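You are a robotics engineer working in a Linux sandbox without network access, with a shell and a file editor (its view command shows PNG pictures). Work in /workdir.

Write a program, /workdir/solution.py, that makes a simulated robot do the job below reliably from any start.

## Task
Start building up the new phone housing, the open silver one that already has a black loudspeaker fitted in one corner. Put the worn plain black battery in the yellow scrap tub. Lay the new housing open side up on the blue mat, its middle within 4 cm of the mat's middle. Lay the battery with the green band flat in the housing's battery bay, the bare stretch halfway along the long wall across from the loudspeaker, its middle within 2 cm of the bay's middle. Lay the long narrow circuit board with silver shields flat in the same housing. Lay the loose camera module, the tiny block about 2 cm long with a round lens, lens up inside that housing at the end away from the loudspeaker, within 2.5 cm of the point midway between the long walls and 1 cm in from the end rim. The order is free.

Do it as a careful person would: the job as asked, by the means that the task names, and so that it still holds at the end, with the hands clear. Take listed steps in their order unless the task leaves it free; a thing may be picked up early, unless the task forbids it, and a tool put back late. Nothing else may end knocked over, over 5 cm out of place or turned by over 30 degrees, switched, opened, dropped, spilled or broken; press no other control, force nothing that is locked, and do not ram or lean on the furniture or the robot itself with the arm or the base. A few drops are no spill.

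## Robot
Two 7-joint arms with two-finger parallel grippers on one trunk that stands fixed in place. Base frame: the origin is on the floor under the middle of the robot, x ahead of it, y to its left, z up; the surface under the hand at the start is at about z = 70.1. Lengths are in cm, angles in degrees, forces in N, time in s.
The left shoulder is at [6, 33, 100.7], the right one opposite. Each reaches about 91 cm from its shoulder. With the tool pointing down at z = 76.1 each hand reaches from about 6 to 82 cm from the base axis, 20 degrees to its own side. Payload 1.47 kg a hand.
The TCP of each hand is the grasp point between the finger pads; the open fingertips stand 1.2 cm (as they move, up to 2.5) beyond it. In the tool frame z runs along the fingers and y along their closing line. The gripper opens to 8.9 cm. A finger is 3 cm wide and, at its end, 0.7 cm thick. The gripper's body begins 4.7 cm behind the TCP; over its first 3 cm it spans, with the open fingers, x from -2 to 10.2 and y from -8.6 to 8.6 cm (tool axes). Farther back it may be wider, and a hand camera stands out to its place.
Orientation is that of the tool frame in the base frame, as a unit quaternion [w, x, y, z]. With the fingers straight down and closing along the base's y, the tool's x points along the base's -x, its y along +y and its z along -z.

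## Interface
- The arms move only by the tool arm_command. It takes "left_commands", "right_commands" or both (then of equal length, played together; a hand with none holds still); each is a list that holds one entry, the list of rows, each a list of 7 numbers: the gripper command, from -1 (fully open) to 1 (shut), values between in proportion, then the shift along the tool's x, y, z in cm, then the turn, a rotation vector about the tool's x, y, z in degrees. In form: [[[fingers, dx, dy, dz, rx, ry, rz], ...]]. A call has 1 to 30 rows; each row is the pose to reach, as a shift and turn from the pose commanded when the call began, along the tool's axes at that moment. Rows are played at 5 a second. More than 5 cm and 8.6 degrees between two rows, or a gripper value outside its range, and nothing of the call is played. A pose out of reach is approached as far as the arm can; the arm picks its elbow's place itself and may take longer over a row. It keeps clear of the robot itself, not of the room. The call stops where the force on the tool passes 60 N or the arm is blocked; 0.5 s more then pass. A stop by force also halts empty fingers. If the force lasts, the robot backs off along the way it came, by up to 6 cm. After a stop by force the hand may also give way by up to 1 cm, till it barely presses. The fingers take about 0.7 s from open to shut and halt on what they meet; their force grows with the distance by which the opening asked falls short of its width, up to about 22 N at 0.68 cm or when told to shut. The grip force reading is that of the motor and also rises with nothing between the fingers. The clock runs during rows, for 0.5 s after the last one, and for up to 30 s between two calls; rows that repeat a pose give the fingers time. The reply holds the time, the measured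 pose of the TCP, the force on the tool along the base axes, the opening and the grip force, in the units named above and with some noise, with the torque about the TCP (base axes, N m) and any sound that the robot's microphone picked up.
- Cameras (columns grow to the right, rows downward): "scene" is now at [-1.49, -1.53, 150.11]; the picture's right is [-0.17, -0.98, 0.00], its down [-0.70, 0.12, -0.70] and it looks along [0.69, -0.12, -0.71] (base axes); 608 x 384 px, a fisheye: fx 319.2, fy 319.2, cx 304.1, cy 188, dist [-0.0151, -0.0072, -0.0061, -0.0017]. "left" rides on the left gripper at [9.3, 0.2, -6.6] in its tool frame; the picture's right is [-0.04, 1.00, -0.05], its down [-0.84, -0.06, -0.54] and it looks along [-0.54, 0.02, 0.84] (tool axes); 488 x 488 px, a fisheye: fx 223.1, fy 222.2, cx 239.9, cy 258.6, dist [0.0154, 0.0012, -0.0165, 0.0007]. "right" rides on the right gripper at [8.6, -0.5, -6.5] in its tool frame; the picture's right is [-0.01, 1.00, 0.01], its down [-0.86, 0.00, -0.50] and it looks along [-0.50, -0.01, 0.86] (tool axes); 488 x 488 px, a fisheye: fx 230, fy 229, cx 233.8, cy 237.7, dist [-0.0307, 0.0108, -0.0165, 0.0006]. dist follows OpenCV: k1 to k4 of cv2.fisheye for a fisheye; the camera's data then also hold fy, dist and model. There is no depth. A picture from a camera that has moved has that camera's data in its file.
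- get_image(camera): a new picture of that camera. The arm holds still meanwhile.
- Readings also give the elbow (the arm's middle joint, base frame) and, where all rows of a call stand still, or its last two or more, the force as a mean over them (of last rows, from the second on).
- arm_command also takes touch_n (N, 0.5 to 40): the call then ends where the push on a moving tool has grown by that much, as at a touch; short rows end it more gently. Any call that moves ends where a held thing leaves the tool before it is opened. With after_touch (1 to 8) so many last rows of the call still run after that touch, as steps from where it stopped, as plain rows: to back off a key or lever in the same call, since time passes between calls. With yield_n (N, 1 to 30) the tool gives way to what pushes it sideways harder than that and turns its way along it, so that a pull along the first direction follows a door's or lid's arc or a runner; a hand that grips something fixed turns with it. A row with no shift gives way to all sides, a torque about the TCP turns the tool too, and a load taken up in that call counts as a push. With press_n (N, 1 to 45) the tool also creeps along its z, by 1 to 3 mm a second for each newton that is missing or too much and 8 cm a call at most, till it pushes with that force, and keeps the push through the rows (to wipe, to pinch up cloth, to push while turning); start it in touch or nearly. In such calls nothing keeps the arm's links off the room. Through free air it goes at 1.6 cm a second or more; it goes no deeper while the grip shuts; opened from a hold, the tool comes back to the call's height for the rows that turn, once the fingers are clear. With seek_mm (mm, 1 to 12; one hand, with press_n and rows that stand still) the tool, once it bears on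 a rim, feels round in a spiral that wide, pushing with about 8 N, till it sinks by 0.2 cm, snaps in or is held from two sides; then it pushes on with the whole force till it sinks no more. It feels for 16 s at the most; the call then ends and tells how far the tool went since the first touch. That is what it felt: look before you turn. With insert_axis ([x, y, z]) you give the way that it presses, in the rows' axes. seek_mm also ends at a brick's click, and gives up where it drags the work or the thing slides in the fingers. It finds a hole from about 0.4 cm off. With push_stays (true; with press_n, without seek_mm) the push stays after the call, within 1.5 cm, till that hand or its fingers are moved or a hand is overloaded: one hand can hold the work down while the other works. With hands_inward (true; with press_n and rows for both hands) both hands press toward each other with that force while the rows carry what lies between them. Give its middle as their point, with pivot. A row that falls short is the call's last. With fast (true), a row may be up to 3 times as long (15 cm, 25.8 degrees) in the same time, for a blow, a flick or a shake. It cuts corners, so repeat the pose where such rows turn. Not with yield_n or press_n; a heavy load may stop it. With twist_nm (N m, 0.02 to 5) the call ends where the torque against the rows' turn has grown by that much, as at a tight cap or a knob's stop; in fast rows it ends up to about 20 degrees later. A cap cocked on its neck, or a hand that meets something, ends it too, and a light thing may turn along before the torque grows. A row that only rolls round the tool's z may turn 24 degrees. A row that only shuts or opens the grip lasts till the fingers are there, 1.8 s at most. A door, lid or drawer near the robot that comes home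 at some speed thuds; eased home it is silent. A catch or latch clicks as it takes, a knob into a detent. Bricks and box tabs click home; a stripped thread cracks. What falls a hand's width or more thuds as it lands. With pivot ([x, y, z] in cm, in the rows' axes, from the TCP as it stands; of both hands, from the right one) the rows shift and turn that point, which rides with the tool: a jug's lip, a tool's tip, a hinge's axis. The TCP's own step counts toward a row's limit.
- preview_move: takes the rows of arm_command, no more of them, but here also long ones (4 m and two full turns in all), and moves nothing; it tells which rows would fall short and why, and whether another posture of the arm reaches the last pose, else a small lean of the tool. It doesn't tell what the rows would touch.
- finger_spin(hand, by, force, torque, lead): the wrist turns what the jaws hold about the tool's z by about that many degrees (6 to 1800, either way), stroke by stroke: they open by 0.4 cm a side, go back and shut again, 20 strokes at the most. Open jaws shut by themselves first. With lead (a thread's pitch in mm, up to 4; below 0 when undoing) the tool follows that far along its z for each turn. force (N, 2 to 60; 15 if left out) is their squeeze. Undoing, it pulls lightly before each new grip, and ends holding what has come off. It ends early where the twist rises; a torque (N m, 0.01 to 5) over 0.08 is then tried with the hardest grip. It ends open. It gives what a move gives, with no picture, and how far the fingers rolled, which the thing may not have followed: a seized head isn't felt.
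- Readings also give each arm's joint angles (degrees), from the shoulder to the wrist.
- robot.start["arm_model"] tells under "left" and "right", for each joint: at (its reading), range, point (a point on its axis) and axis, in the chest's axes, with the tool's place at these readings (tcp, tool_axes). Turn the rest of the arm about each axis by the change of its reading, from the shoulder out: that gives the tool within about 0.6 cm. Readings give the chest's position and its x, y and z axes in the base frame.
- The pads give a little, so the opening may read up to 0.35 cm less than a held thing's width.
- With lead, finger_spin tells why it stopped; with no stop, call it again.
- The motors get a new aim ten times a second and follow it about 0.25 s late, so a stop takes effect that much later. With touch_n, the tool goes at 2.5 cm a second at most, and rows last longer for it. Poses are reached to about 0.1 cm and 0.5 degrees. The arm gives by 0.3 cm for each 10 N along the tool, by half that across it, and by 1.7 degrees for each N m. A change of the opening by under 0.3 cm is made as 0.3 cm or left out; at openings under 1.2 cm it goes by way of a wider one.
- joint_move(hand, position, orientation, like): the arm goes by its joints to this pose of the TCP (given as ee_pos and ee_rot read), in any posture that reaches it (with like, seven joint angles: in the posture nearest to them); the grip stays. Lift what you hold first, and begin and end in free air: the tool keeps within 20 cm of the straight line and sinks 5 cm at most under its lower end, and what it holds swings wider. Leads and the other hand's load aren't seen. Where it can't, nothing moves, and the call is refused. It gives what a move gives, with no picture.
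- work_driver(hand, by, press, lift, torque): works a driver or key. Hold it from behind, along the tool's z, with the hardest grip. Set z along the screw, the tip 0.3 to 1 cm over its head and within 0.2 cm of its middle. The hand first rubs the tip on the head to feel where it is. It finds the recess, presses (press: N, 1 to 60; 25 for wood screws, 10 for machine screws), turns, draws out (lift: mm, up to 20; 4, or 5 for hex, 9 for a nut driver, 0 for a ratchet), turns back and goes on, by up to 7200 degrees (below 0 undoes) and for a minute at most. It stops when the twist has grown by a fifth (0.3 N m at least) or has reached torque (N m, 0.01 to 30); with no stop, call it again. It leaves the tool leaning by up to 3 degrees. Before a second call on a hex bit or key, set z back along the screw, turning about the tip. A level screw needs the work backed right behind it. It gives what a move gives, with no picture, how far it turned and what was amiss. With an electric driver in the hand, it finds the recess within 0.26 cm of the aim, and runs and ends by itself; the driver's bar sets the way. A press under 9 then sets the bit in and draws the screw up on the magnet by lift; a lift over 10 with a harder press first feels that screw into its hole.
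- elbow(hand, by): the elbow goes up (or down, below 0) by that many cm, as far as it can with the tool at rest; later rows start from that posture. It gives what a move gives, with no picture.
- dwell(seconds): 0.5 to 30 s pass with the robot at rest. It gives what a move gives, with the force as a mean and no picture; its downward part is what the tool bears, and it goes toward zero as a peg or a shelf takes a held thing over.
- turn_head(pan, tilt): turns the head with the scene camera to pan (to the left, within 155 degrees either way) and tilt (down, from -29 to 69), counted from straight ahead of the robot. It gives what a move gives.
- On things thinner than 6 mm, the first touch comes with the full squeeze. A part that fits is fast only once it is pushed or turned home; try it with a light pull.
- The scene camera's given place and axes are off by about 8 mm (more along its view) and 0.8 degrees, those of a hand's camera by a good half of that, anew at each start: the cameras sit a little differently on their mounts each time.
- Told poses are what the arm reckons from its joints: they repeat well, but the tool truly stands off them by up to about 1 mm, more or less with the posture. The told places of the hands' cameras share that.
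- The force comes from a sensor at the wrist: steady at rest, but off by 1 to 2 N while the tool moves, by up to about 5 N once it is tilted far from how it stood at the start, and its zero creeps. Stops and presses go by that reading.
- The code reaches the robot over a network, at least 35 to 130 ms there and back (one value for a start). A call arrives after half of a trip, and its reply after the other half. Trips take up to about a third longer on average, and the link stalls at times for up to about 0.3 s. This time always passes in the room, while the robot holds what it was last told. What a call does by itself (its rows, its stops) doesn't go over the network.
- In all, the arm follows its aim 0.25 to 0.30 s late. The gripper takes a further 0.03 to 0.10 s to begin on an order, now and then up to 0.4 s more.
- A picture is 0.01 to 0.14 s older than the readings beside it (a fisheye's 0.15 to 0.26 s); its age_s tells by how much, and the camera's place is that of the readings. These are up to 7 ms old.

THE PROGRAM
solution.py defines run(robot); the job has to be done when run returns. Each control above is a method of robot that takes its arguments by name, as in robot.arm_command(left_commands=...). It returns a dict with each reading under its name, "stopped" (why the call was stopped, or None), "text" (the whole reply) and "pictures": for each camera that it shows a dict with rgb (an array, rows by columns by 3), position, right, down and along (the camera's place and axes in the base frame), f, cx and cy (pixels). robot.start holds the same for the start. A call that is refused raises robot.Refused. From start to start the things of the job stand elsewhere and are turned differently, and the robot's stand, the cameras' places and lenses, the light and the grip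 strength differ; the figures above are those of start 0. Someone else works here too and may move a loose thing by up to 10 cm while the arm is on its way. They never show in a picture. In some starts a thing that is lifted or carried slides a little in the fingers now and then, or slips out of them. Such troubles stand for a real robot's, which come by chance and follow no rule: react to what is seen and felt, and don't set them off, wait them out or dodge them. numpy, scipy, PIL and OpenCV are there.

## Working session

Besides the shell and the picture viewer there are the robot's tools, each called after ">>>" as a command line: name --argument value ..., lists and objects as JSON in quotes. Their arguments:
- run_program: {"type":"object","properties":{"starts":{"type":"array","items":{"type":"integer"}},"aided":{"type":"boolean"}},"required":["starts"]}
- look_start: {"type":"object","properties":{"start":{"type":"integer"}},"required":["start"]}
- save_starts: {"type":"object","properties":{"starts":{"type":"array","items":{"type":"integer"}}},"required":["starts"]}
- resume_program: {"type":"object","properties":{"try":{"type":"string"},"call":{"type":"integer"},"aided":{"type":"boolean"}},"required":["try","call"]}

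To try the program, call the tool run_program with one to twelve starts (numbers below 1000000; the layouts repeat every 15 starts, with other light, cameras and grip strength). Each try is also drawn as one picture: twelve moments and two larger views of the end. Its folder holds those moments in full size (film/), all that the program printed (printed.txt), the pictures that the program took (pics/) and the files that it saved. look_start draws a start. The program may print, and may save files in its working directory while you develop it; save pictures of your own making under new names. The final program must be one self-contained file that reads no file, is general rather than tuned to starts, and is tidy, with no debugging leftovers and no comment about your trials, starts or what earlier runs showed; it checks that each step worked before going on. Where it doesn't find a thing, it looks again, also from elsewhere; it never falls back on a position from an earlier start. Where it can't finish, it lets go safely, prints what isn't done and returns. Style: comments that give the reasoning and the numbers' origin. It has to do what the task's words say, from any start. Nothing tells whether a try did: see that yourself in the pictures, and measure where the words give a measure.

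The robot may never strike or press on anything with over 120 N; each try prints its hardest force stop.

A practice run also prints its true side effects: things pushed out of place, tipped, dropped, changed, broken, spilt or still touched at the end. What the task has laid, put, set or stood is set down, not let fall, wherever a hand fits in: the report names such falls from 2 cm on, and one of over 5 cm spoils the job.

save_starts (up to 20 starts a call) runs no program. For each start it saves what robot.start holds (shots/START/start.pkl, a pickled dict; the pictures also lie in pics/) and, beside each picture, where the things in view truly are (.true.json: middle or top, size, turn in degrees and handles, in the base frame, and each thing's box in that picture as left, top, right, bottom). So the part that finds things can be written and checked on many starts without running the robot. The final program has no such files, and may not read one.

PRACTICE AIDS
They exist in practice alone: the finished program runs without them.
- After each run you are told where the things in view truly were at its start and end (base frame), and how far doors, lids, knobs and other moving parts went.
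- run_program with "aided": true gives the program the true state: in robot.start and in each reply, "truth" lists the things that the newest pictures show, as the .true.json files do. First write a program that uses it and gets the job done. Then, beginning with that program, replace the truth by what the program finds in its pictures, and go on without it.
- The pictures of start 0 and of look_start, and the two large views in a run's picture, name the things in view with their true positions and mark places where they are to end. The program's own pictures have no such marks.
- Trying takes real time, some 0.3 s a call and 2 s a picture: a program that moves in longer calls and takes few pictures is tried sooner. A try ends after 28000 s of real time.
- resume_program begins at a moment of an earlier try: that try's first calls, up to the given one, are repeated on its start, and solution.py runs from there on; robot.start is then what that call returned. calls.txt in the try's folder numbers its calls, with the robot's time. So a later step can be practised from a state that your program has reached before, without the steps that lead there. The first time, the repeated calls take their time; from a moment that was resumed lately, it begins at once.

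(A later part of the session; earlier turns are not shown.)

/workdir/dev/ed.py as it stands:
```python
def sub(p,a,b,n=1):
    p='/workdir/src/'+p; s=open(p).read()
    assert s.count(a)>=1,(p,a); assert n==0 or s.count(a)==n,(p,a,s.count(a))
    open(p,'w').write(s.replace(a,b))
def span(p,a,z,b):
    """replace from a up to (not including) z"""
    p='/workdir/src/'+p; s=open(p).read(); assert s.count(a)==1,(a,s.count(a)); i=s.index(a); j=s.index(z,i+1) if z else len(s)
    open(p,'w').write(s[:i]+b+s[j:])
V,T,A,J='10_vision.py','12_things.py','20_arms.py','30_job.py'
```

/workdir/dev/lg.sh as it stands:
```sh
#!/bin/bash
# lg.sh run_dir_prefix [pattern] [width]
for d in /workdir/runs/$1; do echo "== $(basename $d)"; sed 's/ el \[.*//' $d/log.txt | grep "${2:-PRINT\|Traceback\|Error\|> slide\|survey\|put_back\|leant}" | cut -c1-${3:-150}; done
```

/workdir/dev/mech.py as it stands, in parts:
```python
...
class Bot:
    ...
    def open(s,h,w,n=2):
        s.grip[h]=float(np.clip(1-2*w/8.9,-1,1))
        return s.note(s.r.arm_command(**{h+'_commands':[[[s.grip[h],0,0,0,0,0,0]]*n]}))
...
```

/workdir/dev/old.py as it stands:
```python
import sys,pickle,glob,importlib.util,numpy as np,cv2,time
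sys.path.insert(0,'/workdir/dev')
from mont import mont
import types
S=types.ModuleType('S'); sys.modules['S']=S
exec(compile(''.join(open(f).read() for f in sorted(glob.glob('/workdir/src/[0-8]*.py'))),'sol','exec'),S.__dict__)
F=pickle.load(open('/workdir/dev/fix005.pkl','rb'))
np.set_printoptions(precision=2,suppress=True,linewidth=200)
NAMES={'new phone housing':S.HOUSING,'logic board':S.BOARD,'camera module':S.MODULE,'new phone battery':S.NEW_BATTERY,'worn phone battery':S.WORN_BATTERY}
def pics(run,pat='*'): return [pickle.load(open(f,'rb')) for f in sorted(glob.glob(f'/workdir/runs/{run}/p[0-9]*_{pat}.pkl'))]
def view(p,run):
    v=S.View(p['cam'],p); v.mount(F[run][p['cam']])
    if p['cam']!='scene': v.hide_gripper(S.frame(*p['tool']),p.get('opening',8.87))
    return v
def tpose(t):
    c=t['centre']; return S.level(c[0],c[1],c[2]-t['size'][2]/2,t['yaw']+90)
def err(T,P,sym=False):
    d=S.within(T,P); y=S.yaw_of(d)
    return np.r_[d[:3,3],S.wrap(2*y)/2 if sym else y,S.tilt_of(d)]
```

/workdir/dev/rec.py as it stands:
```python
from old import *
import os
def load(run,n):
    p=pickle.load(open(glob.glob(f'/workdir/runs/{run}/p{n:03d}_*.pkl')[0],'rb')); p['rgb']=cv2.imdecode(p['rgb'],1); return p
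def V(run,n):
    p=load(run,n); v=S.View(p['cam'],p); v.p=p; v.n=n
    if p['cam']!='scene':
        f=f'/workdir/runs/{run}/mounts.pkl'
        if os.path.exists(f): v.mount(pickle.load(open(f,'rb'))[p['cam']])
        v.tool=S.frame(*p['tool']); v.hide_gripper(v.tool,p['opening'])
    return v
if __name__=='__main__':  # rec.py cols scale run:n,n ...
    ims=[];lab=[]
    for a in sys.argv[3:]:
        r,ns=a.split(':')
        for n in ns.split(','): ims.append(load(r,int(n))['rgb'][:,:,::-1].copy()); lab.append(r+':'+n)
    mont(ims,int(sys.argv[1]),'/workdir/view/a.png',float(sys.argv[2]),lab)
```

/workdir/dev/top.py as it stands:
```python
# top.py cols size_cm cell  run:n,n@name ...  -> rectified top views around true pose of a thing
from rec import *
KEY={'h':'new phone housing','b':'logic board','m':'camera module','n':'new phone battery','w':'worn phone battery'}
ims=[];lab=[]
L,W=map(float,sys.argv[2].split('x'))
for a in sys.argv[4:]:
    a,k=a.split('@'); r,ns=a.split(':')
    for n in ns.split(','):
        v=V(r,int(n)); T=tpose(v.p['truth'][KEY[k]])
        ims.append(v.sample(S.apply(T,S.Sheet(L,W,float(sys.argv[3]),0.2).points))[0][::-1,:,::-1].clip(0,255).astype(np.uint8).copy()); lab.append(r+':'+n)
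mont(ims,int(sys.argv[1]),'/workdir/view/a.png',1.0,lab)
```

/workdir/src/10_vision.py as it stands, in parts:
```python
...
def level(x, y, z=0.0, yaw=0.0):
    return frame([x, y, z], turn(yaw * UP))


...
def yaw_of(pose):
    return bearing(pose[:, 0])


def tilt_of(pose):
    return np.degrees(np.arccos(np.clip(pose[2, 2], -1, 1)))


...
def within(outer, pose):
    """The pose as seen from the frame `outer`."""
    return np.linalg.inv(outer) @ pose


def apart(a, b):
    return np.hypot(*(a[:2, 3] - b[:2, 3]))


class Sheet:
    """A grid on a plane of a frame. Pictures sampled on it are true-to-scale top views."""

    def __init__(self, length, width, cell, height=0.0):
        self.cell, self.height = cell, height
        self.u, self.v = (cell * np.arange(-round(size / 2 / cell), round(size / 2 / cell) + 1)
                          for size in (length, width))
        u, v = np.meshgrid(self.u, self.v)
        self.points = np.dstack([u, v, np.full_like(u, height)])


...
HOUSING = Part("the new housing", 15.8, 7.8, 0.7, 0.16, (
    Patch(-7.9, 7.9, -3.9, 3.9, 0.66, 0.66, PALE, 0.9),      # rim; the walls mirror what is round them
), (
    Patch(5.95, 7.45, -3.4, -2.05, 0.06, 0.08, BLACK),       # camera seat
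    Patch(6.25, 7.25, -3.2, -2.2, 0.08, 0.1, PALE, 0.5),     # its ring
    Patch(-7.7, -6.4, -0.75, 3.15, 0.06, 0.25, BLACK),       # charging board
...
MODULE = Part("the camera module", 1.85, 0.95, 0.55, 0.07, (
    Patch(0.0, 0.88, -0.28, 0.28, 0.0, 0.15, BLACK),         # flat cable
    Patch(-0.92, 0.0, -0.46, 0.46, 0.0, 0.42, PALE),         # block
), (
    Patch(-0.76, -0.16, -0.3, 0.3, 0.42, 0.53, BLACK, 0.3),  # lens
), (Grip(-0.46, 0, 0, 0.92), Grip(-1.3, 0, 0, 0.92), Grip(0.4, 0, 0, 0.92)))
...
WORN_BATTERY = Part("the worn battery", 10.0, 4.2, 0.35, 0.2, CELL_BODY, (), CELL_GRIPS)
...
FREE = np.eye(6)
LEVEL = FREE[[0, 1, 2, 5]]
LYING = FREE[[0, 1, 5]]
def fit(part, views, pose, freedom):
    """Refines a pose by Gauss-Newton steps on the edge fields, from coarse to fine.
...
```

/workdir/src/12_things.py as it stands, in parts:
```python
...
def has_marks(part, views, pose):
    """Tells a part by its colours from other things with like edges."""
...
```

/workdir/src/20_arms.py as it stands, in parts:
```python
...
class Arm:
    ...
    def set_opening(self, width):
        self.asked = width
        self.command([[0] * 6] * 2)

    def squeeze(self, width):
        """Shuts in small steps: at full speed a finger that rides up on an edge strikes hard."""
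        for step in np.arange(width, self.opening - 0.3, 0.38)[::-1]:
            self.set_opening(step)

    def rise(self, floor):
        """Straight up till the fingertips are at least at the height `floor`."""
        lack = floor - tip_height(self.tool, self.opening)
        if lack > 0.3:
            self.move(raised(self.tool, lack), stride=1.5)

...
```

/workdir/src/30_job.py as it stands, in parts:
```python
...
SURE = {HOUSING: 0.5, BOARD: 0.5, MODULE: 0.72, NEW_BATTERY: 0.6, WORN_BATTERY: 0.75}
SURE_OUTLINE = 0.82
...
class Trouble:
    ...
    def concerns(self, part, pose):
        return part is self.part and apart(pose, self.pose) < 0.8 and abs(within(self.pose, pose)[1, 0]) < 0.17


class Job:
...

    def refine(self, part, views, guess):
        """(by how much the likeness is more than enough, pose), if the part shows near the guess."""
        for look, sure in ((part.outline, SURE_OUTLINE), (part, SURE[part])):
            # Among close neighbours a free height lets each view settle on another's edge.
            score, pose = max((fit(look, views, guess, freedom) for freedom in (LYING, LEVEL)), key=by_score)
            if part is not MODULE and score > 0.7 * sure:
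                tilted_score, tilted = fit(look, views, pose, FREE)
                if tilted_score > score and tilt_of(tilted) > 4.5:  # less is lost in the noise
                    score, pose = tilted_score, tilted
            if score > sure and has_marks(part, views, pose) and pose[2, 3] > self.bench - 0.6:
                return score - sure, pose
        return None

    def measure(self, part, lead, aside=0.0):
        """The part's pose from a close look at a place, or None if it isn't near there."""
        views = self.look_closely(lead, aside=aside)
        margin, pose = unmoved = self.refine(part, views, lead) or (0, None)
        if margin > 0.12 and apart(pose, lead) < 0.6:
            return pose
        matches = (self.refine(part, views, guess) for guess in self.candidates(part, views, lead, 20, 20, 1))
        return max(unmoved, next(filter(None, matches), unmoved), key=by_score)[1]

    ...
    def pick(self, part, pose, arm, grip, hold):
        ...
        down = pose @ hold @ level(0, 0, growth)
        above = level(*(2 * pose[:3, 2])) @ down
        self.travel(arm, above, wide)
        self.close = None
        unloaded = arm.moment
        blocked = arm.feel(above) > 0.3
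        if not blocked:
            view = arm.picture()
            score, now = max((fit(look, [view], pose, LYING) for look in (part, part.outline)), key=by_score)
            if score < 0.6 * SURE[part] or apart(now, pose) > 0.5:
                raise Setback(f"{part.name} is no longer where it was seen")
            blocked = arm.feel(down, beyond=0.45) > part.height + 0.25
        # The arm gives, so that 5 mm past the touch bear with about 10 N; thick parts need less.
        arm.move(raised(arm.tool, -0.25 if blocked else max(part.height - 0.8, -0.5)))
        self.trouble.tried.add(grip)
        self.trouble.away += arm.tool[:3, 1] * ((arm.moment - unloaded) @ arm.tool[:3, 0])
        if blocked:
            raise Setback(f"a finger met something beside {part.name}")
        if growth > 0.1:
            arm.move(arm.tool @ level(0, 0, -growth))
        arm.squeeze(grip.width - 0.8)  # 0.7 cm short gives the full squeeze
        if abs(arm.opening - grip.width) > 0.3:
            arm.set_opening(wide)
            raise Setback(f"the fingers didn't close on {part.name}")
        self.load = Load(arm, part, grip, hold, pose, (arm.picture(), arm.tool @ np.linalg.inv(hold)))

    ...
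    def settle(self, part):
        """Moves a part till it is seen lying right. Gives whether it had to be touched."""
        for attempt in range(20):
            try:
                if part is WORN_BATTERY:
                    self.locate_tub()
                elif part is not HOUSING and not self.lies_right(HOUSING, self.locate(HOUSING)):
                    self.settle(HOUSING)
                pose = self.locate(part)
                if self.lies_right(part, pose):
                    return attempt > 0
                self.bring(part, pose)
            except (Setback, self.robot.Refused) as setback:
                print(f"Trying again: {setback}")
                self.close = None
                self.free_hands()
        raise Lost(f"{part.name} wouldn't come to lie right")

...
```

```bash
cd /workdir/dev && grep -n "fit new housing/o" ../runs/016_start7/log.txt | awk '{print $1,$7,$8}' | uniq -f1 | tr '\n' ' '; python3 top.py 2 22x14 0.04 016_start4:270@h 016_start10:273@h 016_start11:83@h 016_start14:187@h
```

```text
101:114 v26] 3 102:114 v26] 4 103:114 v26] 6 115:121 3 -> 135:143 v31] 3 136:143 v31] 4 137:143 v31] 6 141:143 v31] 3 142:143 v31] 4 143:143 v31] 6 163:181 v31] 3 164:181 v31] 4 165:181 v31] 6 203:213 v49] 3 204:213 v49] 4 205:213 v49] 6 241:243 v55] 3 242:243 v55] 4 243:243 v55] 6 244:243 v55] 3 245:243 v55] 4 246:243 v55] 6 279:262 3 -> 291:273 v60] 3 292:273 v60] 4 293:273 v60] 6 313:286 v62] 3 314:286 v62] 4 315:286 v62] 6 325:286 v62] 3 326:286 v62] 4 327:286 v62] 6 362:316 v68] 3 363:316 v68] 4 364:316 v68] 6 388:333 v73] 3 389:333 v73] 4 390:333 v73] 6 433:369 v81] 3 434:369 v81] 4 435:369 v81] 6 476:401 v87] 3 477:401 v87] 4 478:401 v87] 6 516:433 v93] 3 517:433 v93] 4 518:433 v93] 6 551:453 3 -> 566:465 v98] 3 567:465 v98] 4 568:465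 v98] 6 569:465 v98] 3 570:465 v98] 4 571:465 v98] 6 606:486 3 -> 618:497 v103] 3 619:497 v103] 4 620:497 v103] 6 624:497 v103] 3 625:497 v103] 4 626:497 v103] 6 636:505 3 -> 664:533 v109] 3 665:533 v109] 4 666:533 v109] 6 689:546 v111] 3 690:546 v111] 4 691:546 v111] 6 717:562 v114] 3 718:562 v114] 4 719:562 v114] 6 745:578 v117] 3 746:578 v117] 4 747:578 v117] 6 773:594 v120] 3 774:594 v120] 4 775:594 v120] 6 798:608 v122] 3 801:608 v122] 4 802:608 v122] 6 806:608 v122] 3 807:608 v122] 4 808:608 v122] 6 818:616 3 -> 837:636 v127] 3 838:636 v127] 4 839:636 v127] 6 849:644 3 -> 877:672 v133] 3 878:672 v133] 4 879:672 v133] 6 905:686 v135] 3 906:686 v135] 4 907:686 v135] 6 933:702 v138] 3 934:702 v138] 4 935:702 v138] 6 961:718 v141] 3 962:718 v141] 4 963:718 v141] 6 989:734 v144] 3 990:734 v144] 4 991:734 v144] 6 1015:749 v146] 3 1018:749 v146] 4 1019:749 v146] 6 1023:749 v146] 3 1024:749 v146] 4 1025:749 v146] 6 1035:757 3 -> 1063:785 v152] 3 1064:785 v152] 4 1065:785 v152] 6 1091:799 v154] 3 1092:799 v154] 4 1093:799 v154] 6 1119:815 v157] 3 1120:815 v157] 4 1121:815 v157] 6 1158:837 v162] 3 1159:837 v162] 4 1160:837 v162] 6 1164:837 v162] 3 1165:837 v162] 4 1166:837 v162] 6 1221:911 v181] 3 1222:911 v181] 4 1223:911 v181] 6 1252:934 v185] 3 1253:934 v185] 4 1254:934 v185] 6 1271:945 v187] 3 1272:945 v187] 4 1273:945 v187] 6 1302:968 v191] 3 1303:968 v191] 4 1304:968 v191] 6 1333:991 v195] 3 1334:991 v195] 4 1335:991 v195] 6 1354:1003 v197] 3 1355:1003 v197] 4 1356:1003 v197] 6 1367:1003 v197] 3 1368:1003 v197] 4 1369:1003 v197] 6 1396:1018 v199] 3 1397:1018 v199] 4 1398:1018 v199] 6 1432:1041 v203] 3 1433:1041 v203] 4 1434:1041 v203] 6 1446:1041 v203] 3 1447:1041 v203] 4 1448:1041 v203] 6 1475:1055 v205] 3 1476:1055 v205] 4 1477:1055 v205] 6 1502:1069 v209] 3 1503:1069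 v209] 4 1504:1069 v209] 6 1508:1069 v209] 3 1509:1069 v209] 4 1510:1069 v209] 6 1539:1092 v213] 3 1540:1092 v213] 4 1541:1092 v213] 6 1561:1103 v215] 3 1562:1103 v215] 4 1563:1103 v215] 6 1572:1103 v215] 3 1573:1103 v215] 4 1574:1103 v215] 6 1597:1117 v217] 3 1598:1117 v217] 4 1599:1117 v217] 6 1630:1138 v220] 3 1631:1138 v220] 4 1632:1138 v220] 6 1633:1138 v220] 3 1634:1138 v220] 4 1635:1138 v220] 6 1651:1138 v220] 3 1652:1138 v220] 4 1653:1138 v220] 6 
```

View /workdir/view/a.png

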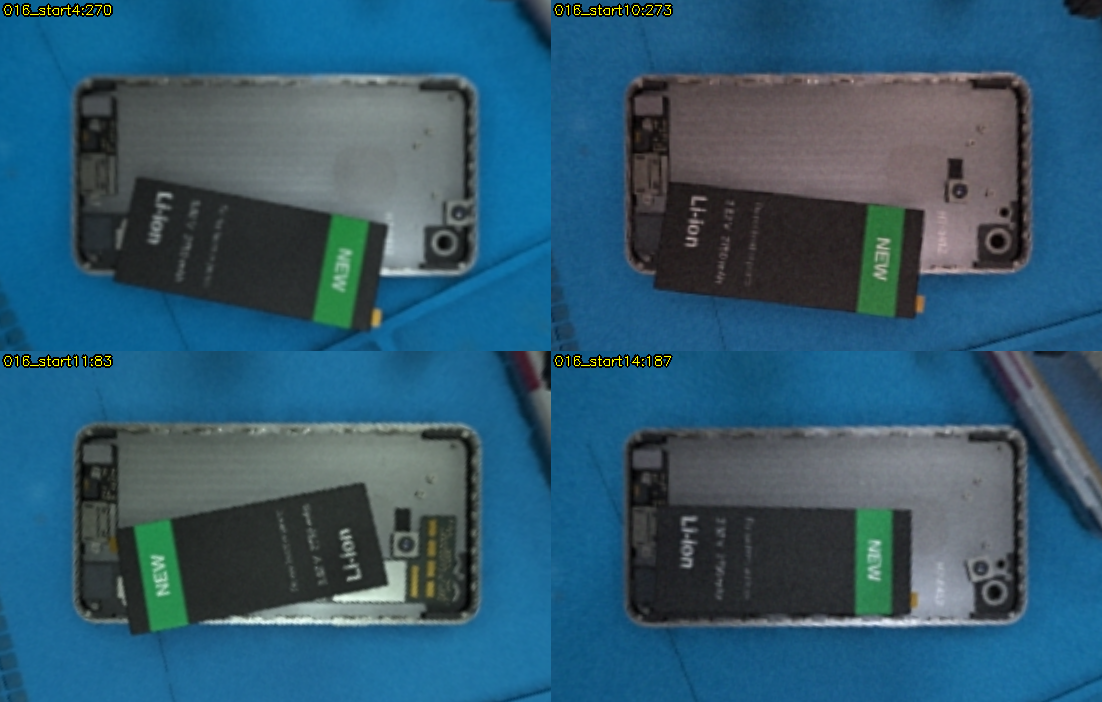

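```bash
cd /workdir/dev && ./lg.sh '016_start7' 'PRINT\|> slide\|> pick\|lies_right [cn][aie][mrw] *[ecb]' 150 | sed 's/Trying again: //' | awk '{$2="";print}' | tail -62; python3 - <<'E'
import glob,json,collections
c=collections.Counter()
for f in glob.glob('/workdir/shots/*/pics/*scene.true.json')+glob.glob('/workdir/shots/*/*scene.true.json'):
    d=json.load(open(f)); d=d if isinstance(d,list) else d.get('things',d)
    for t in d:
        if t['name'] in('camera module','logic board','new phone battery','worn phone battery','new phone housing'): c[t['name'],t.get('tilt')]+=1
print(c)
E
```

```text
672  > slide new battery <50.74 11.68 70.61 y74.7 t0.0> <50.71 12.05 70.67 y74.9 t0.0>
686  = lies_right new battery False local <-0.90 1.12 0.06 y-0.7 t0.0> true <-0.82 1.13 0.20 y-1.0 t0.0> 0
686  > pick new battery <50.75 12.13 70.59 y74.2 t0.0> right G(0,0,0,4.2) <0.00 0.00 2.38 y0.0 t0.0>
694  PRINT a finger met something beside the new battery
702  = lies_right new battery False local <-0.89 1.12 0.04 y-0.7 t0.0> true <-0.82 1.13 0.20 y-1.0 t0.0> 0
702  > pick new battery <50.76 12.16 70.59 y74.1 t0.0> right G(-2.8,0,0,4.2) <-2.80 0.00 2.38 y0.0 t0.0>
710  PRINT a finger met something beside the new battery
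718  = lies_right new battery False local <-0.89 1.11 0.04 y-0.8 t0.0> true <-0.82 1.13 0.20 y-1.0 t0.0> 0
718  > pick new battery <50.77 12.16 70.59 y74.1 t0.0> right G(2.8,0,0,4.2) <2.80 0.00 2.38 y0.0 t0.0>
726  PRINT a finger met something beside the new battery
734  = lies_right new battery False local <-0.89 1.11 0.04 y-0.7 t0.0> true <-0.92 1.10 0.20 y-1.0 t0.0> 0
734  > slide new battery <50.78 12.18 70.59 y74.1 t0.0> <51.95 7.16 70.59 y74.1 t0.0> 1
752  > pick new housing <52.55 8.28 70.58 y71.3 t0.0> right G(-0.5,0,0,7.8) <-0.50 0.00 1.61 y0.0 t0.0>
785  = lies_right new battery False local <-1.40 1.08 0.33 y-0.5 t10.0> true <-1.33 1.09 0.20 y-1.0 t0.0> 0
785  > slide new battery <50.73 11.68 70.87 y74.4 t0.0> <50.76 12.08 70.67 y74.9 t0.0>
799  = lies_right new battery False local <-0.86 1.02 0.06 y-1.1 t0.0> true <-0.89 1.00 0.20 y-1.0 t0.0> 0
799  > pick new battery <50.96 12.19 70.62 y73.8 t0.0> right G(0,0,0,4.2) <0.00 0.00 2.38 y0.0 t0.0>
807  PRINT a finger met something beside the new battery
815  = lies_right new battery False local <-0.86 1.01 0.07 y-1.1 t0.0> true <-0.89 1.00 0.20 y-1.0 t0.0> 0
815  > pick new battery <50.97 12.20 70.62 y73.7 t0.0> right G(-2.8,0,0,4.2) <-2.80 0.00 2.38 y0.0 t0.0>
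823  PRINT a finger met something beside the new battery
883  = lies_right camera module False local <10.99 -9.27 0.08 y-40.9 t0.0> true <10.97 -9.28 0.05 y-41.0 t0.0> 0
886  > pick camera module <64.00 20.95 70.61 y33.9 t0.0> left G(-0.46,0,0,0.92) <-0.46 0.00 2.50 y0.0 t0.0>
902  PRINT test drop camera module 0.42
904  PRINT the camera module slipped out of the fingers
911  = lies_right camera module False local <5.20 -0.43 0.22 y-91.6 t0.0> true <5.17 -0.37 0.15 y-88.0 t0.0> 0
914  > pick camera module <53.96 17.70 70.76 y-16.7 t0.0> left G(-0.46,0,0,0.92) <-0.46 0.00 2.50 y0.0 t0.0>
927  PRINT the fingers didn't close on the camera module
934  = lies_right camera module False local <5.31 -0.47 0.18 y-94.2 t0.0> true <5.30 -0.44 0.15 y-92.0 t0.0> 0
934  > slide camera module <54.01 17.64 70.71 y-19.5 t0.0> <53.52 17.45 70.67 y-15.3 t0.0>
945  = lies_right camera module False local <5.07 0.05 0.24 y-91.4 t0.0> true <5.04 0.11 0.15 y-89.0 t0.0> 0
948  > pick camera module <53.43 17.55 70.79 y-16.8 t0.0> left G(-1.3,0,0,0.92) <-1.30 0.00 2.50 y0.0 t0.0>
961  PRINT the fingers didn't close on the camera module
968  = lies_right camera module False local <5.00 0.03 0.19 y-93.7 t0.0> true <5.07 0.01 0.15 y-91.0 t0.0> 0
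971  > pick camera module <53.48 17.46 70.75 y-19.2 t0.0> left G(0.4,0,0,0.92) <0.40 0.00 2.50 y0.0 t0.0>
984  PRINT the fingers didn't close on the camera module
991  = lies_right camera module False local <5.03 -0.00 0.24 y-96.3 t0.0> true <5.07 0.10 0.15 y-93.0 t0.0> 0
991  > slide camera module <53.52 17.37 70.79 y-21.9 t0.0> <48.56 16.68 70.79 y-21.9 t0.0> 1
1003  = lies_right camera module True local <4.87 1.05 0.22 y-102.7 t0.0> true <4.86 1.19 0.15 y-100.0 t0.0> 0
1003  = lies_right circuit board False local <2.00 -1.95 0.32 y-0.3 t0.0> true <2.01 -1.92 0.20 y0.0 t0.0> 4
1003  > slide circuit board <54.57 13.91 70.87 y74.1 t0.0> <54.13 14.30 70.67 y74.4 t0.0>
1018  = lies_right circuit board False local <1.99 -1.95 0.33 y-0.3 t0.0> true <2.01 -1.92 0.20 y0.0 t0.0> 4
1018  > pick circuit board <54.56 13.92 70.87 y74.1 t0.0> right G(0.3,-0.87,0,1.75) <0.30 -0.87 2.52 y0.0 t0.0>
1033  PRINT the circuit board slipped out of the fingers
1041  = lies_right circuit board True local <2.00 -1.83 0.34 y-0.6 t0.0> true <2.01 -1.79 0.20 y-0.0 t0.0> 4
1041  = lies_right new battery False local <-1.06 1.54 0.07 y-0.4 t14.3> true <-1.13 1.64 0.20 y-0.0 t0.0> 0
1041  > slide new battery <50.37 11.80 70.61 y73.0 t14.3> <50.76 11.75 70.67 y73.4 t0.0>
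1055  = lies_right new battery True local <-0.94 1.31 0.01 y0.1 t0.0> true <-1.04 1.35 0.20 y1.0 t0.0> 0
1069  = lies_right camera module False local <4.85 1.26 0.24 y-102.1 t0.0> true <4.81 1.37 0.15 y-100.0 t0.0> 0
1072  > pick camera module <52.31 17.39 70.77 y-28.7 t0.0> left G(-0.46,0,0,0.92) <-0.46 0.00 2.50 y0.0 t0.0>
1085  PRINT the fingers didn't close on the camera module
1092  = lies_right camera module False local <4.20 1.33 0.21 y-97.5 t0.0> true <4.15 1.48 0.15 y-97.0 t0.0> 0
1092  > slide camera module <52.06 16.78 70.73 y-24.0 t0.0> <53.61 17.15 70.67 y-16.5 t0.0>
1103  = lies_right camera module True local <4.85 0.22 0.27 y-95.6 t0.0> true <4.82 0.32 0.15 y-92.0 t0.0> 0
1103  = lies_right circuit board False local <2.01 -1.87 0.33 y-0.8 t0.0> true <2.01 -1.79 0.20 y-0.0 t0.0> 4
1103  > slide circuit board <54.51 13.77 70.88 y72.6 t0.0> <54.15 14.13 70.67 y73.5 t0.0>
1117  = lies_right circuit board False local <2.02 -1.87 0.32 y-0.9 t0.0> true <2.01 -1.79 0.20 y-0.0 t0.0> 4
1117  > pick circuit board <54.51 13.77 70.87 y72.6 t0.0> right G(0.3,-0.87,0,1.75) <0.30 -0.87 2.52 y0.0 t0.0>
1130  PRINT the fingers didn't close on the circuit board
1138  = lies_right circuit board True local <2.00 -1.81 0.31 y0.4 t0.0> true <2.04 -1.83 0.20 y-0.0 t0.0> 4
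1138  = lies_right new battery True local <-1.04 0.83 -0.01 y-4.1 t0.0> true <-1.03 0.76 0.20 y-4.0 t0.0> 0
1139  PRINT Done: all five parts were seen in their places.
Counter({('worn phone battery', 0): 40, ('new phone battery', 0): 40, ('logic board', 0): 40, ('new phone housing', 1): 35, ('camera module', 0): 22, ('new phone housing', 2): 3, ('new phone housing', 0): 2})
```

```bash
cd /workdir/dev && sed 's/ el \[.*//' ../runs/016_start4/log.txt | grep -A9 "> slide new housing" | grep -v "fit\|= feel" | cut -c1-140 | head -50; grep -h -B1 "> carry" ../runs/015_start*/log.txt | grep "arm_c" | sed 's/.* o \(\S*\) F.*/\1/' | sort -n | uniq -c | awk '{printf "%s ",$2}'
```

```text
0.84 0.85 0.87 0.92 1.79 1.80 1.81 4.20 4.22 7.79 7.81 
```

```bash
cd /workdir/dev && for s in 4 10; do sed 's/ el \[.*//' ../runs/016_start$s/log.txt | grep -A9 "> slide *new housing" | grep -v "fit\|= feel" | cut -c1-125 | head -28; done
```

```text
215 341.7 > slide  new housing <48.75 11.44 71.22 y4.5 t0.0> <48.96 8.95 71.22 y4.5 t0.0> 0
216 343.7       . arm_c l [48.35 11.39 79.85] o 0.00 F [0.2 0.1 0.7] M [-0.01  0.02 -0.01]
217 349.6       . arm_c l [48.25 11.34 73.83] o 0.00 F [ 0.2 -0.3  2.1] M [0.03 0.02 0.  ]
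218 350.8       . arm_c l [48.23 11.4  73.76] o 0.00 F [ 0.7 -0.6  4.2] M [ 0.02  0.06 -0.01]
219 354.8       . arm_c l [48.39  8.97 73.63] o 0.00 F [0.2 0.4 3.3] M [0.06 0.01 0.  ]
220 356.5       . arm_c l [48.37  8.95 79.85] o 0.00 F [-0.1 -0.1  0.2] M [ 0.03 -0.01 -0.01]
221 358.3       . arm_c l [44.68 11.35 79.91] o 8.88 F [ 0.  -0.3  0.3] M [0.04 0.03 0.01]
224 360.6       . arm_c l [38.59 14.8  79.99] o 8.88 F [-0.2 -0.6  0.2] M [0.09 0.   0.02]
--
229 366.4 > slide  new housing <49.09 11.17 71.30 y5.0 t0.0> <44.81 8.29 71.30 y5.0 t0.0> 1
230 368.4       . arm_c l [58.84 11.97 79.96] o 0.00 F [0.3 0.  0.9] M [-0.01  0.03 -0.01]
231 373.8       . arm_c l [58.8  12.03 73.69] o 0.00 F [0.2 0.  0.7] M [0.02 0.01 0.  ]
232 375.2       . arm_c l [58.73 12.02 73.67] o 0.00 F [-0.2 -0.2  0.7] M [0.04 0.   0.  ]
233 381.8       . arm_c l [55.1   9.56 73.46] o 0.00 F [0.7 0.2 2.9] M [ 0.06 -0.05 -0.01]
234 383.5       . arm_c l [54.51  9.18 73.46] o 0.00 F [0.7 0.5 3. ] M [ 0.05 -0.04  0.  ]
235 385.1       . arm_c l [54.48  9.16 79.89] o 0.00 F [ 0.  -0.2  0.1] M [ 0.04  0.   -0.01]
236 387.0       . arm_c l [40.66 10.95 79.97] o 8.88 F [-0.4 -0.2  0. ] M [ 0.04 -0.02  0.01]
239 389.3       . arm_c l [34.76 14.75 80.  ] o 8.88 F [-0.1 -0.3  0.3] M [0.05 0.02 0.01]
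--
309 503.6 > slide  new housing <44.94 10.93 70.94 y-1.4 t0.0> <44.87 8.44 70.94 y-1.4 t0.0> 0
310 506.2       . arm_c l [44.45 10.97 79.96] o 0.00 F [ 0.1 -0.1  0.5] M [0.02 0.03 0.  ]
311 512.2       . arm_c l [44.4  10.91 73.57] o 0.00 F [ 0.  -0.2  1.1] M [0.02 0.02 0.  ]
312 513.6       . arm_c l [44.45 10.88 73.57] o 0.00 F [ 0.  -0.1  0.8] M [ 0.04  0.03 -0.02]
313 517.6       . arm_c l [44.32  8.52 73.56] o 0.00 F [0.  0.6 3.7] M [ 0.08  0.08 -0.01]
314 520.0       . arm_c l [44.45  8.5  79.9 ] o 0.00 F [ 0.3 -0.1  0.3] M [ 0.02  0.05 -0.01]
315 521.6       . arm_c l [40.73 11.12 79.63] o 8.88 F [-0.1  0.1  0.3] M [-0.01  0.02  0.  ]
318 523.9       . arm_c l [34.76 14.86 79.59] o 8.88 F [-0.1 -0.6  0.3] M [0.09 0.02 0.03]
--
202 317.2 > slide  new housing <53.88 11.42 71.23 y0.2 t0.0> <53.89 8.92 71.23 y0.2 t0.0> 0
203 319.2       . arm_c l [53.38 11.44 79.97] o 0.00 F [-1.2  0.   0.6] M [ 0.   -0.16 -0.01]
204 325.1       . arm_c l [53.41 11.36 73.71] o 0.00 F [-1.5 -0.2  2.4] M [ 0.1  -0.12  0.  ]
205 329.2       . arm_c l [53.41  8.96 73.71] o 0.00 F [-1.2  1.4  2.9] M [ 0.06 -0.15  0.  ]
206 330.9       . arm_c l [53.46  8.98 80.07] o 0.00 F [-1.1 -0.1  0.3] M [ 0.02 -0.17 -0.01]
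207 332.6       . arm_c l [49.43 11.1  79.85] o 8.88 F [-1.   0.2  0.3] M [-0.02 -0.13  0.02]
210 335.0       . arm_c l [43.17 14.32 79.91] o 8.88 F [-0.9 -0.1  0.1] M [ 0.03 -0.13  0.02]
--
215 340.8 > slide  new housing <53.87 11.39 71.22 y0.1 t0.0> <49.38 8.89 71.22 y0.1 t0.0> 1
216 343.1       . arm_c l [63.58 11.36 80.04] o 0.00 F [-0.9  0.1  0.3] M [ 0.   -0.13  0.  ]
217 348.3       . arm_c l [63.65 11.41 73.84] o 0.00 F [-0.5 -0.2  0.9] M [ 0.03 -0.07  0.  ]
218 349.8       . arm_c l [63.64 11.4  73.84] o 0.00 F [-1.  -0.2  1. ] M [ 0.02 -0.13  0.  ]
219 356.5       . arm_c l [59.73  9.25 73.61] o 0.00 F [0.6 0.9 2.8] M [ 0.02 -0.15  0.  ]
220 358.2       . arm_c l [59.16  8.91 73.61] o 0.00 F [0.6 0.8 2.7] M [ 0.02 -0.11  0.  ]
221 359.9       . arm_c l [59.06  8.95 79.94] o 0.00 F [-0.8  0.   0.5] M [ 0.   -0.11 -0.01]
222 361.6       . arm_c l [45.03 11.28 79.96] o 8.88 F [-0.7  0.3  0.7] M [-0.02 -0.06  0.01]
225 364.0       . arm_c l [38.93 14.67 79.89] o 8.88 F [-1.2  0.3 -0.3] M [-0.03 -0.16  0.02]
--
276 444.9 > slide  new housing <49.55 11.10 71.08 y-5.7 t0.0> <49.29 8.61 71.08 y-5.7 t0.0> 0
277 446.9       . arm_c l [49.08 11.16 80.07] o 0.00 F [-0.7  0.3  0.5] M [-0.05 -0.1   0.  ]
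278 452.8       . arm_c l [49.06 11.1  73.72] o 0.00 F [-1.  -0.1  0.9] M [ 0.01 -0.16  0.01]
279 454.2       . arm_c l [49.03 11.11 73.72] o 0.00 F [-1.5  0.4  0.9] M [-0.02 -0.19  0.01]
280 458.3       . arm_c l [48.74  8.74 73.71] o 0.00 F [-0.8  1.7  2.9] M [ 0.02 -0.09 -0.01]
281 460.0       . arm_c l [48.73  8.66 80.02] o 0.00 F [-0.7 -0.2  0.5] M [ 0.03 -0.12  0.  ]
282 461.5       . arm_c l [45.02 11.   79.79] o 8.88 F [-1.   0.4  0.2] M [-0.04 -0.14  0.01]
285 463.9       . arm_c l [38.95 14.46 79.75] o 8.88 F [-1.   0.2  0.1] M [-0.01 -0.12  0.01]
--
290 470.2 > slide  new housing <49.02 11.06 71.91 y-6.4 t0.0> <44.29 9.08 71.91 y-6.4 t0.0> 1
```

```bash
cd /workdir && rm -rf src_v016 && cp -r src src_v016 && cd dev && python3 - <<'E'
from ed import *
sub(J,'''            score, now = max((fit(look, [view], pose, LYING) for look in (part, part.outline)), key=by_score)
            if score < 0.6 * SURE[part] or apart(now, pose) > 0.5:
''','''            fits = (fit(look, [view], pose, LYING) for look in (part, part.outline))
            if not any(score > 0.6 * SURE[part] and apart(now, pose) < 0.5 for score, now in fits):
''')
span(J,'''    def refine(self''','''    def measure(''','''    def refine(self, part, views, guess):
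        """(by how much the likeness is more than enough, pose), if the part shows near the guess."""
        for look, sure in ((part.outline, SURE_OUTLINE), (part, SURE[part])):
            # Among close neighbours a free height lets each view settle on another's edge.
            score, pose = max((fit(look, views, guess, freedom) for freedom in (LYING, LEVEL)), key=by_score)
            if part is not MODULE and score > 0.7 * sure:
                tilted_score, tilted = fit(look, views, pose, FREE)
                if tilted_score > score and tilt_of(tilted) > 4.5:  # less is lost in the noise
                    score, pose = tilted_score, tilted
            if score > sure and has_marks(part, views, pose) and pose[2, 3] > self.bench - 0.6:
                return score - sure, pose
            # A part that has fallen across the housing hides some of its rim, or its loudspeaker.
            if part is HOUSING and part in self.seen and score > 0.65 and alike(pose, self.seen[part]):
                return score - 0.65, pose
        return None

''')
sub(J,'''        return part is self.part and apart(pose, self.pose) < 0.8 and abs(within(self.pose, pose)[1, 0]) < 0.17
''','''        ends = (0, 180) if part is WORN_BATTERY else (0,)  # its two ends look the same
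        return part is self.part and any(alike(pose @ level(0, 0, 0, end), self.pose) for end in ends)
''')
sub(V,'''class Sheet:''','''def alike(a, b):
    """Whether two poses differ by no more than a nudge."""
    return apart(a, b) < 0.8 and abs(yaw_of(within(a, b))) < 10


class Sheet:''')
sub(A,'''    def squeeze(self, width):
        """Shuts in small steps: at full speed a finger that rides up on an edge strikes hard."""
        for step in np.arange(width, self.opening - 0.3, 0.38)[::-1]:
            self.set_opening(step)
''','''    def squeeze(self, width):
        """Shuts on a thing of this width, and gives whether it is held. Asking for 0.7 cm less
        gives the full squeeze. Small steps keep a finger that rides up on an edge from striking
        hard, and a thin thing that has been missed from being turned on edge."""
        for step in np.arange(width - 0.8, self.opening - 0.3, 0.38)[::-1]:
            self.set_opening(step)
            if self.opening < width - 0.3:
                break
        return abs(self.opening - width) < 0.3
''')
sub(J,'''        arm.squeeze(grip.width - 0.8)  # 0.7 cm short gives the full squeeze
        if abs(arm.opening - grip.width) > 0.3:
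''','''        if not arm.squeeze(grip.width):
''')
E
grep -n "def slide" -A34 ../src/30_job.py >/dev/null; python3 - <<'E'
import pickle,glob,numpy as np
for s in (4,10):
    last=None
    for f in sorted(glob.glob(f'/workdir/runs/016_start{s}/p[0-9]*.pkl'))[20:140]:
        T=pickle.load(open(f,'rb'))['truth']; m=T['blue silicone mat']['centre']
        if last is not None and np.abs(np.subtract(m,last)).max()>.2: print(s,f[-14:],last,m)
        last=m
print({k:(v.get('size'),v.get('yaw')) for k,v in T.items() if 'case' in k or 'screwdriver' in k})
E
```

```text
4 /p108_left.pkl [49.6, 4.0, 71.0] [46.3, 4.0, 71.0]
10 /p104_left.pkl [53.3, 3.6, 71.1] [52.9, 3.6, 71.1]
10 /p120_left.pkl [52.9, 3.6, 71.1] [52.4, 3.6, 71.1]
{'brass screwdriver with a blue ring': ([1.0, 1.0, 11.6], -83.0), 'tool case lid': (None, None), 'brass screwdriver with a black ring': ([1.0, 1.0, 11.6], 174.0), 'faceted silver screwdriver': ([1.1, 1.1, 11.6], -84.0), 'teal screwdriver': ([1.1, 1.1, 11.6], -80.0), 'clear tool case': ([9.8, 17.6, 1.9], -90.0), 'ribbed silver screwdriver': ([1.1, 1.1, 11.6], -79.0)}
```

```bash
cd /workdir/dev && sed 's/ el \[.*//' ../runs/016_start4/log.txt | grep -B22 -m1 "v108" | grep -v "fit\|= feel" | cut -c1-125 | head -20;  python3 rec.py 3 0.8 016_start4:26,107,108
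```

```text
516 849.5 = locate  new housing -> <44.58 10.90 71.38 y-1.6 t0.0> (2.1s) ERR [-0.32 -0.01  0.33] yaw 0.4 truetilt 0
516 849.5 = lies_right  new housing <44.58 10.90 71.38 y-1.6 t0.0> -> False (0.0s) 
517 853.2       . arm_c l [43.23  8.15 92.72] o 8.88 F [0.  0.  0.7] M [0.   0.03 0.01]
519 854.3 > dislodge  new housing <44.58 10.90 71.38 y-1.6 t0.0>
519 854.3 > slide  new housing <44.58 10.90 71.38 y-1.6 t0.0> <40.02 8.53 71.38 y-1.6 t0.0> 1
520 856.9       . arm_c l [54.27 10.62 79.94] o 0.00 F [0.  0.1 0.5] M [ 0.    0.01 -0.01]
521 861.7       . arm_c l [54.32 10.55 74.14] o 0.00 F [0.  0.  0.4] M [ 0.02  0.   -0.01]
522 864.2       . arm_c l [54.3  10.64 73.47] o 0.00 F [0.1 0.  0.8] M [ 0.04  0.01 -0.01]
523 865.5       . arm_c l [54.3  10.63 73.47] o 0.00 F [0.1 0.  0.8] M [0.04 0.04 0.  ]
524 872.1       . arm_c l [50.68  8.71 73.47] o 0.00 F [5.  0.7 2.1] M [ 0.06 -0.04 -0.05]
524 872.1    ! heard: thud
525 873.7       . arm_c l [49.65  8.23 73.45] o 0.00 F [4.9 0.8 2.8] M [ 0.06 -0.02 -0.05]
526 875.5       . arm_c l [49.45  8.2  79.68] o 0.00 F [0.2 0.  0.3] M [ 0.    0.04 -0.01]
527 878.1       . arm_c l [35.98 11.39 80.07] o 8.88 F [ 0.3 -0.1  0.5] M [0.02 0.07 0.  ]
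530 880.4       . arm_c l [30.31 15.5  80.01] o 8.88 F [ 0.1 -0.5  0.1] M [0.08 0.03 0.01]
```

View /workdir/view/a.png

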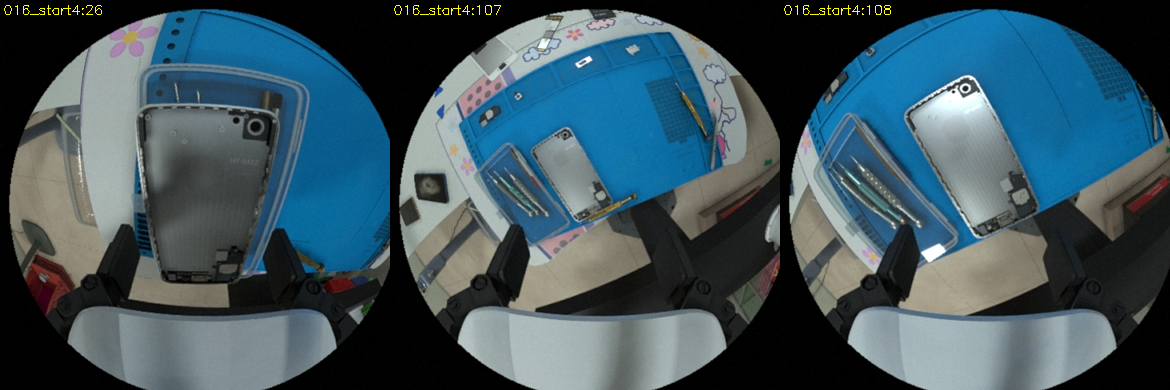

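```bash
cd /workdir/dev && ./lg.sh '016_start4' 'PRINT\|> slide\|> pick\|> stage\|locate *new hous' 150 | sed 's/Trying again: //' | awk '{$2="";print}' | sed -n '3,50p' | cut -c1-120
```

```text
106  = locate new housing -> <45.97 21.42 73.72 y3.4 t0.0> (6.7s) ERR [ 0.07 -0.08 -0.13] yaw 0.4 truetilt 1
109  > pick new housing <45.97 21.42 73.72 y3.4 t0.0> left G(-0.5,0,0,7.8) <-0.50 0.00 1.61 y0.0 t0.0>
126  PRINT test drop new housing 12.86
128  PRINT the new housing slipped out of the fingers
135  = locate new housing -> <47.97 12.42 72.66 y12.5 t12.4> (2.6s) ERR [0.16 0.39 0.11] yaw -0.5 truetilt 18
138  > pick new housing <47.97 12.42 72.66 y12.5 t12.4> right G(-0.5,0,0,7.8) <-0.50 0.00 1.61 y0.0 t0.0>
153  PRINT the fingers didn't close on the new housing
162  = locate new housing -> <48.76 11.45 71.22 y4.7 t0.0> (2.1s) ERR [-0.05 -0.04 -0.03] yaw -0.3 truetilt 2
165  > pick new housing <48.76 11.45 71.22 y4.7 t0.0> right G(-0.5,0,0,7.8) <-0.50 0.00 1.61 y0.0 t0.0>
170  PRINT a finger met something beside the new housing
179  = locate new housing -> <48.75 11.44 71.22 y4.6 t0.0> (1.9s) ERR [-0.06 -0.05 -0.03] yaw -0.4 truetilt 2
182  > pick new housing <48.75 11.44 71.22 y4.6 t0.0> right G(2,0,0,7.8) <2.00 0.00 1.61 y0.0 t0.0>
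187  PRINT a finger met something beside the new housing
196  = locate new housing -> <48.73 11.46 71.22 y4.6 t0.0> (1.9s) ERR [-0.07 -0.03 -0.03] yaw -0.4 truetilt 2
199  > pick new housing <48.73 11.46 71.22 y4.6 t0.0> right G(-3,0,0,7.8) <-3.00 0.00 1.61 y0.0 t0.0>
204  PRINT a finger met something beside the new housing
212  = locate new housing -> <48.75 11.44 71.22 y4.5 t0.0> (1.8s) ERR [-0.05 -0.05 -0.03] yaw -0.5 truetilt 2
215  > slide new housing <48.75 11.44 71.22 y4.5 t0.0> <48.96 8.95 71.22 y4.5 t0.0> 0
226  = locate new housing -> <49.09 11.17 71.30 y5.0 t0.0> (2.1s) ERR [-0.01 -0.03 0.05] yaw 0.0 truetilt 4
229  > slide new housing <49.09 11.17 71.30 y5.0 t0.0> <44.81 8.29 71.30 y5.0 t0.0> 1
241  = locate new housing -> <44.44 10.86 71.48 y-1.8 t5.8> (2.2s) ERR [-0.45 -0.15 0.43] yaw 0.2 truetilt 0
244  > pick new housing <44.44 10.86 71.48 y-1.8 t0.0> right G(-0.5,0,0,7.8) <-0.50 0.00 1.61 y0.0 t0.0>
250  PRINT the new housing is no longer where it was seen
258  = locate new housing -> <44.94 10.92 70.91 y-1.4 t5.8> (0.7s) ERR [ 0.04 -0.08 -0.14] yaw 0.6 truetilt 0
261  > pick new housing <44.94 10.92 70.91 y-1.4 t0.0> right G(-0.5,0,0,7.8) <-0.50 0.00 1.61 y0.0 t0.0>
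266  PRINT a finger met something beside the new housing
274  = locate new housing -> <44.94 10.94 70.88 y-1.4 t5.8> (0.6s) ERR [ 0.05 -0.06 -0.17] yaw 0.6 truetilt 0
277  > pick new housing <44.94 10.94 70.88 y-1.4 t0.0> right G(2,0,0,7.8) <2.00 0.00 1.61 y0.0 t0.0>
282  PRINT a finger met something beside the new housing
290  = locate new housing -> <44.93 10.93 70.88 y-1.4 t5.8> (0.7s) ERR [ 0.04 -0.07 -0.17] yaw 0.6 truetilt 0
293  > pick new housing <44.93 10.93 70.88 y-1.4 t0.0> right G(-3,0,0,7.8) <-3.00 0.00 1.61 y0.0 t0.0>
298  PRINT a finger met something beside the new housing
306  = locate new housing -> <44.94 10.93 70.94 y-1.4 t5.8> (0.6s) ERR [ 0.04 -0.06 -0.11] yaw 0.6 truetilt 0
309  > slide new housing <44.94 10.93 70.94 y-1.4 t0.0> <44.87 8.44 70.94 y-1.4 t0.0> 0
320  = locate new housing -> <44.38 10.86 71.47 y-1.9 t5.7> (2.1s) ERR [-0.52 -0.05 0.42] yaw 0.1 truetilt 0
323  > slide new housing <44.38 10.86 71.47 y-1.9 t0.0> <39.82 8.51 71.47 y-1.9 t0.0> 1
335  = locate new housing -> <45.06 10.92 70.82 y-1.6 t0.0> (2.5s) ERR [ 0.16 0.02 -0.23] yaw 0.4 truetilt 0
338  > slide new housing <45.06 10.92 70.82 y-1.6 t0.0> <49.49 8.29 70.82 y-1.6 t0.0> -1
341  PRINT the new housing doesn't lie as it was seen
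348  = locate new housing -> <44.99 10.88 70.91 y-1.5 t0.0> (0.7s) ERR [ 0.09 -0.02 -0.14] yaw 0.5 truetilt 0
351  PRINT the new housing doesn't budge
357  = locate new housing -> <45.02 10.89 70.89 y-1.5 t0.0> (0.7s) ERR [ 0.12 -0.01 -0.16] yaw 0.5 truetilt 0
360  > pick new housing <45.02 10.89 70.89 y-1.5 t0.0> right G(-0.5,0,0,7.8) <-0.50 0.00 1.61 y0.0 t0.0>
365  PRINT a finger met something beside the new housing
373  = locate new housing -> <45.01 10.89 70.89 y-1.4 t0.0> (0.7s) ERR [ 0.11 -0.01 -0.16] yaw 0.6 truetilt 0
376  > pick new housing <45.01 10.89 70.89 y-1.4 t0.0> right G(2,0,0,7.8) <2.00 0.00 1.61 y0.0 t0.0>
381  PRINT a finger met something beside the new housing
389  = locate new housing -> <45.00 10.89 70.89 y-1.5 t0.0> (0.7s) ERR [ 0.1 -0.01 -0.16] yaw 0.5 truetilt 0
```

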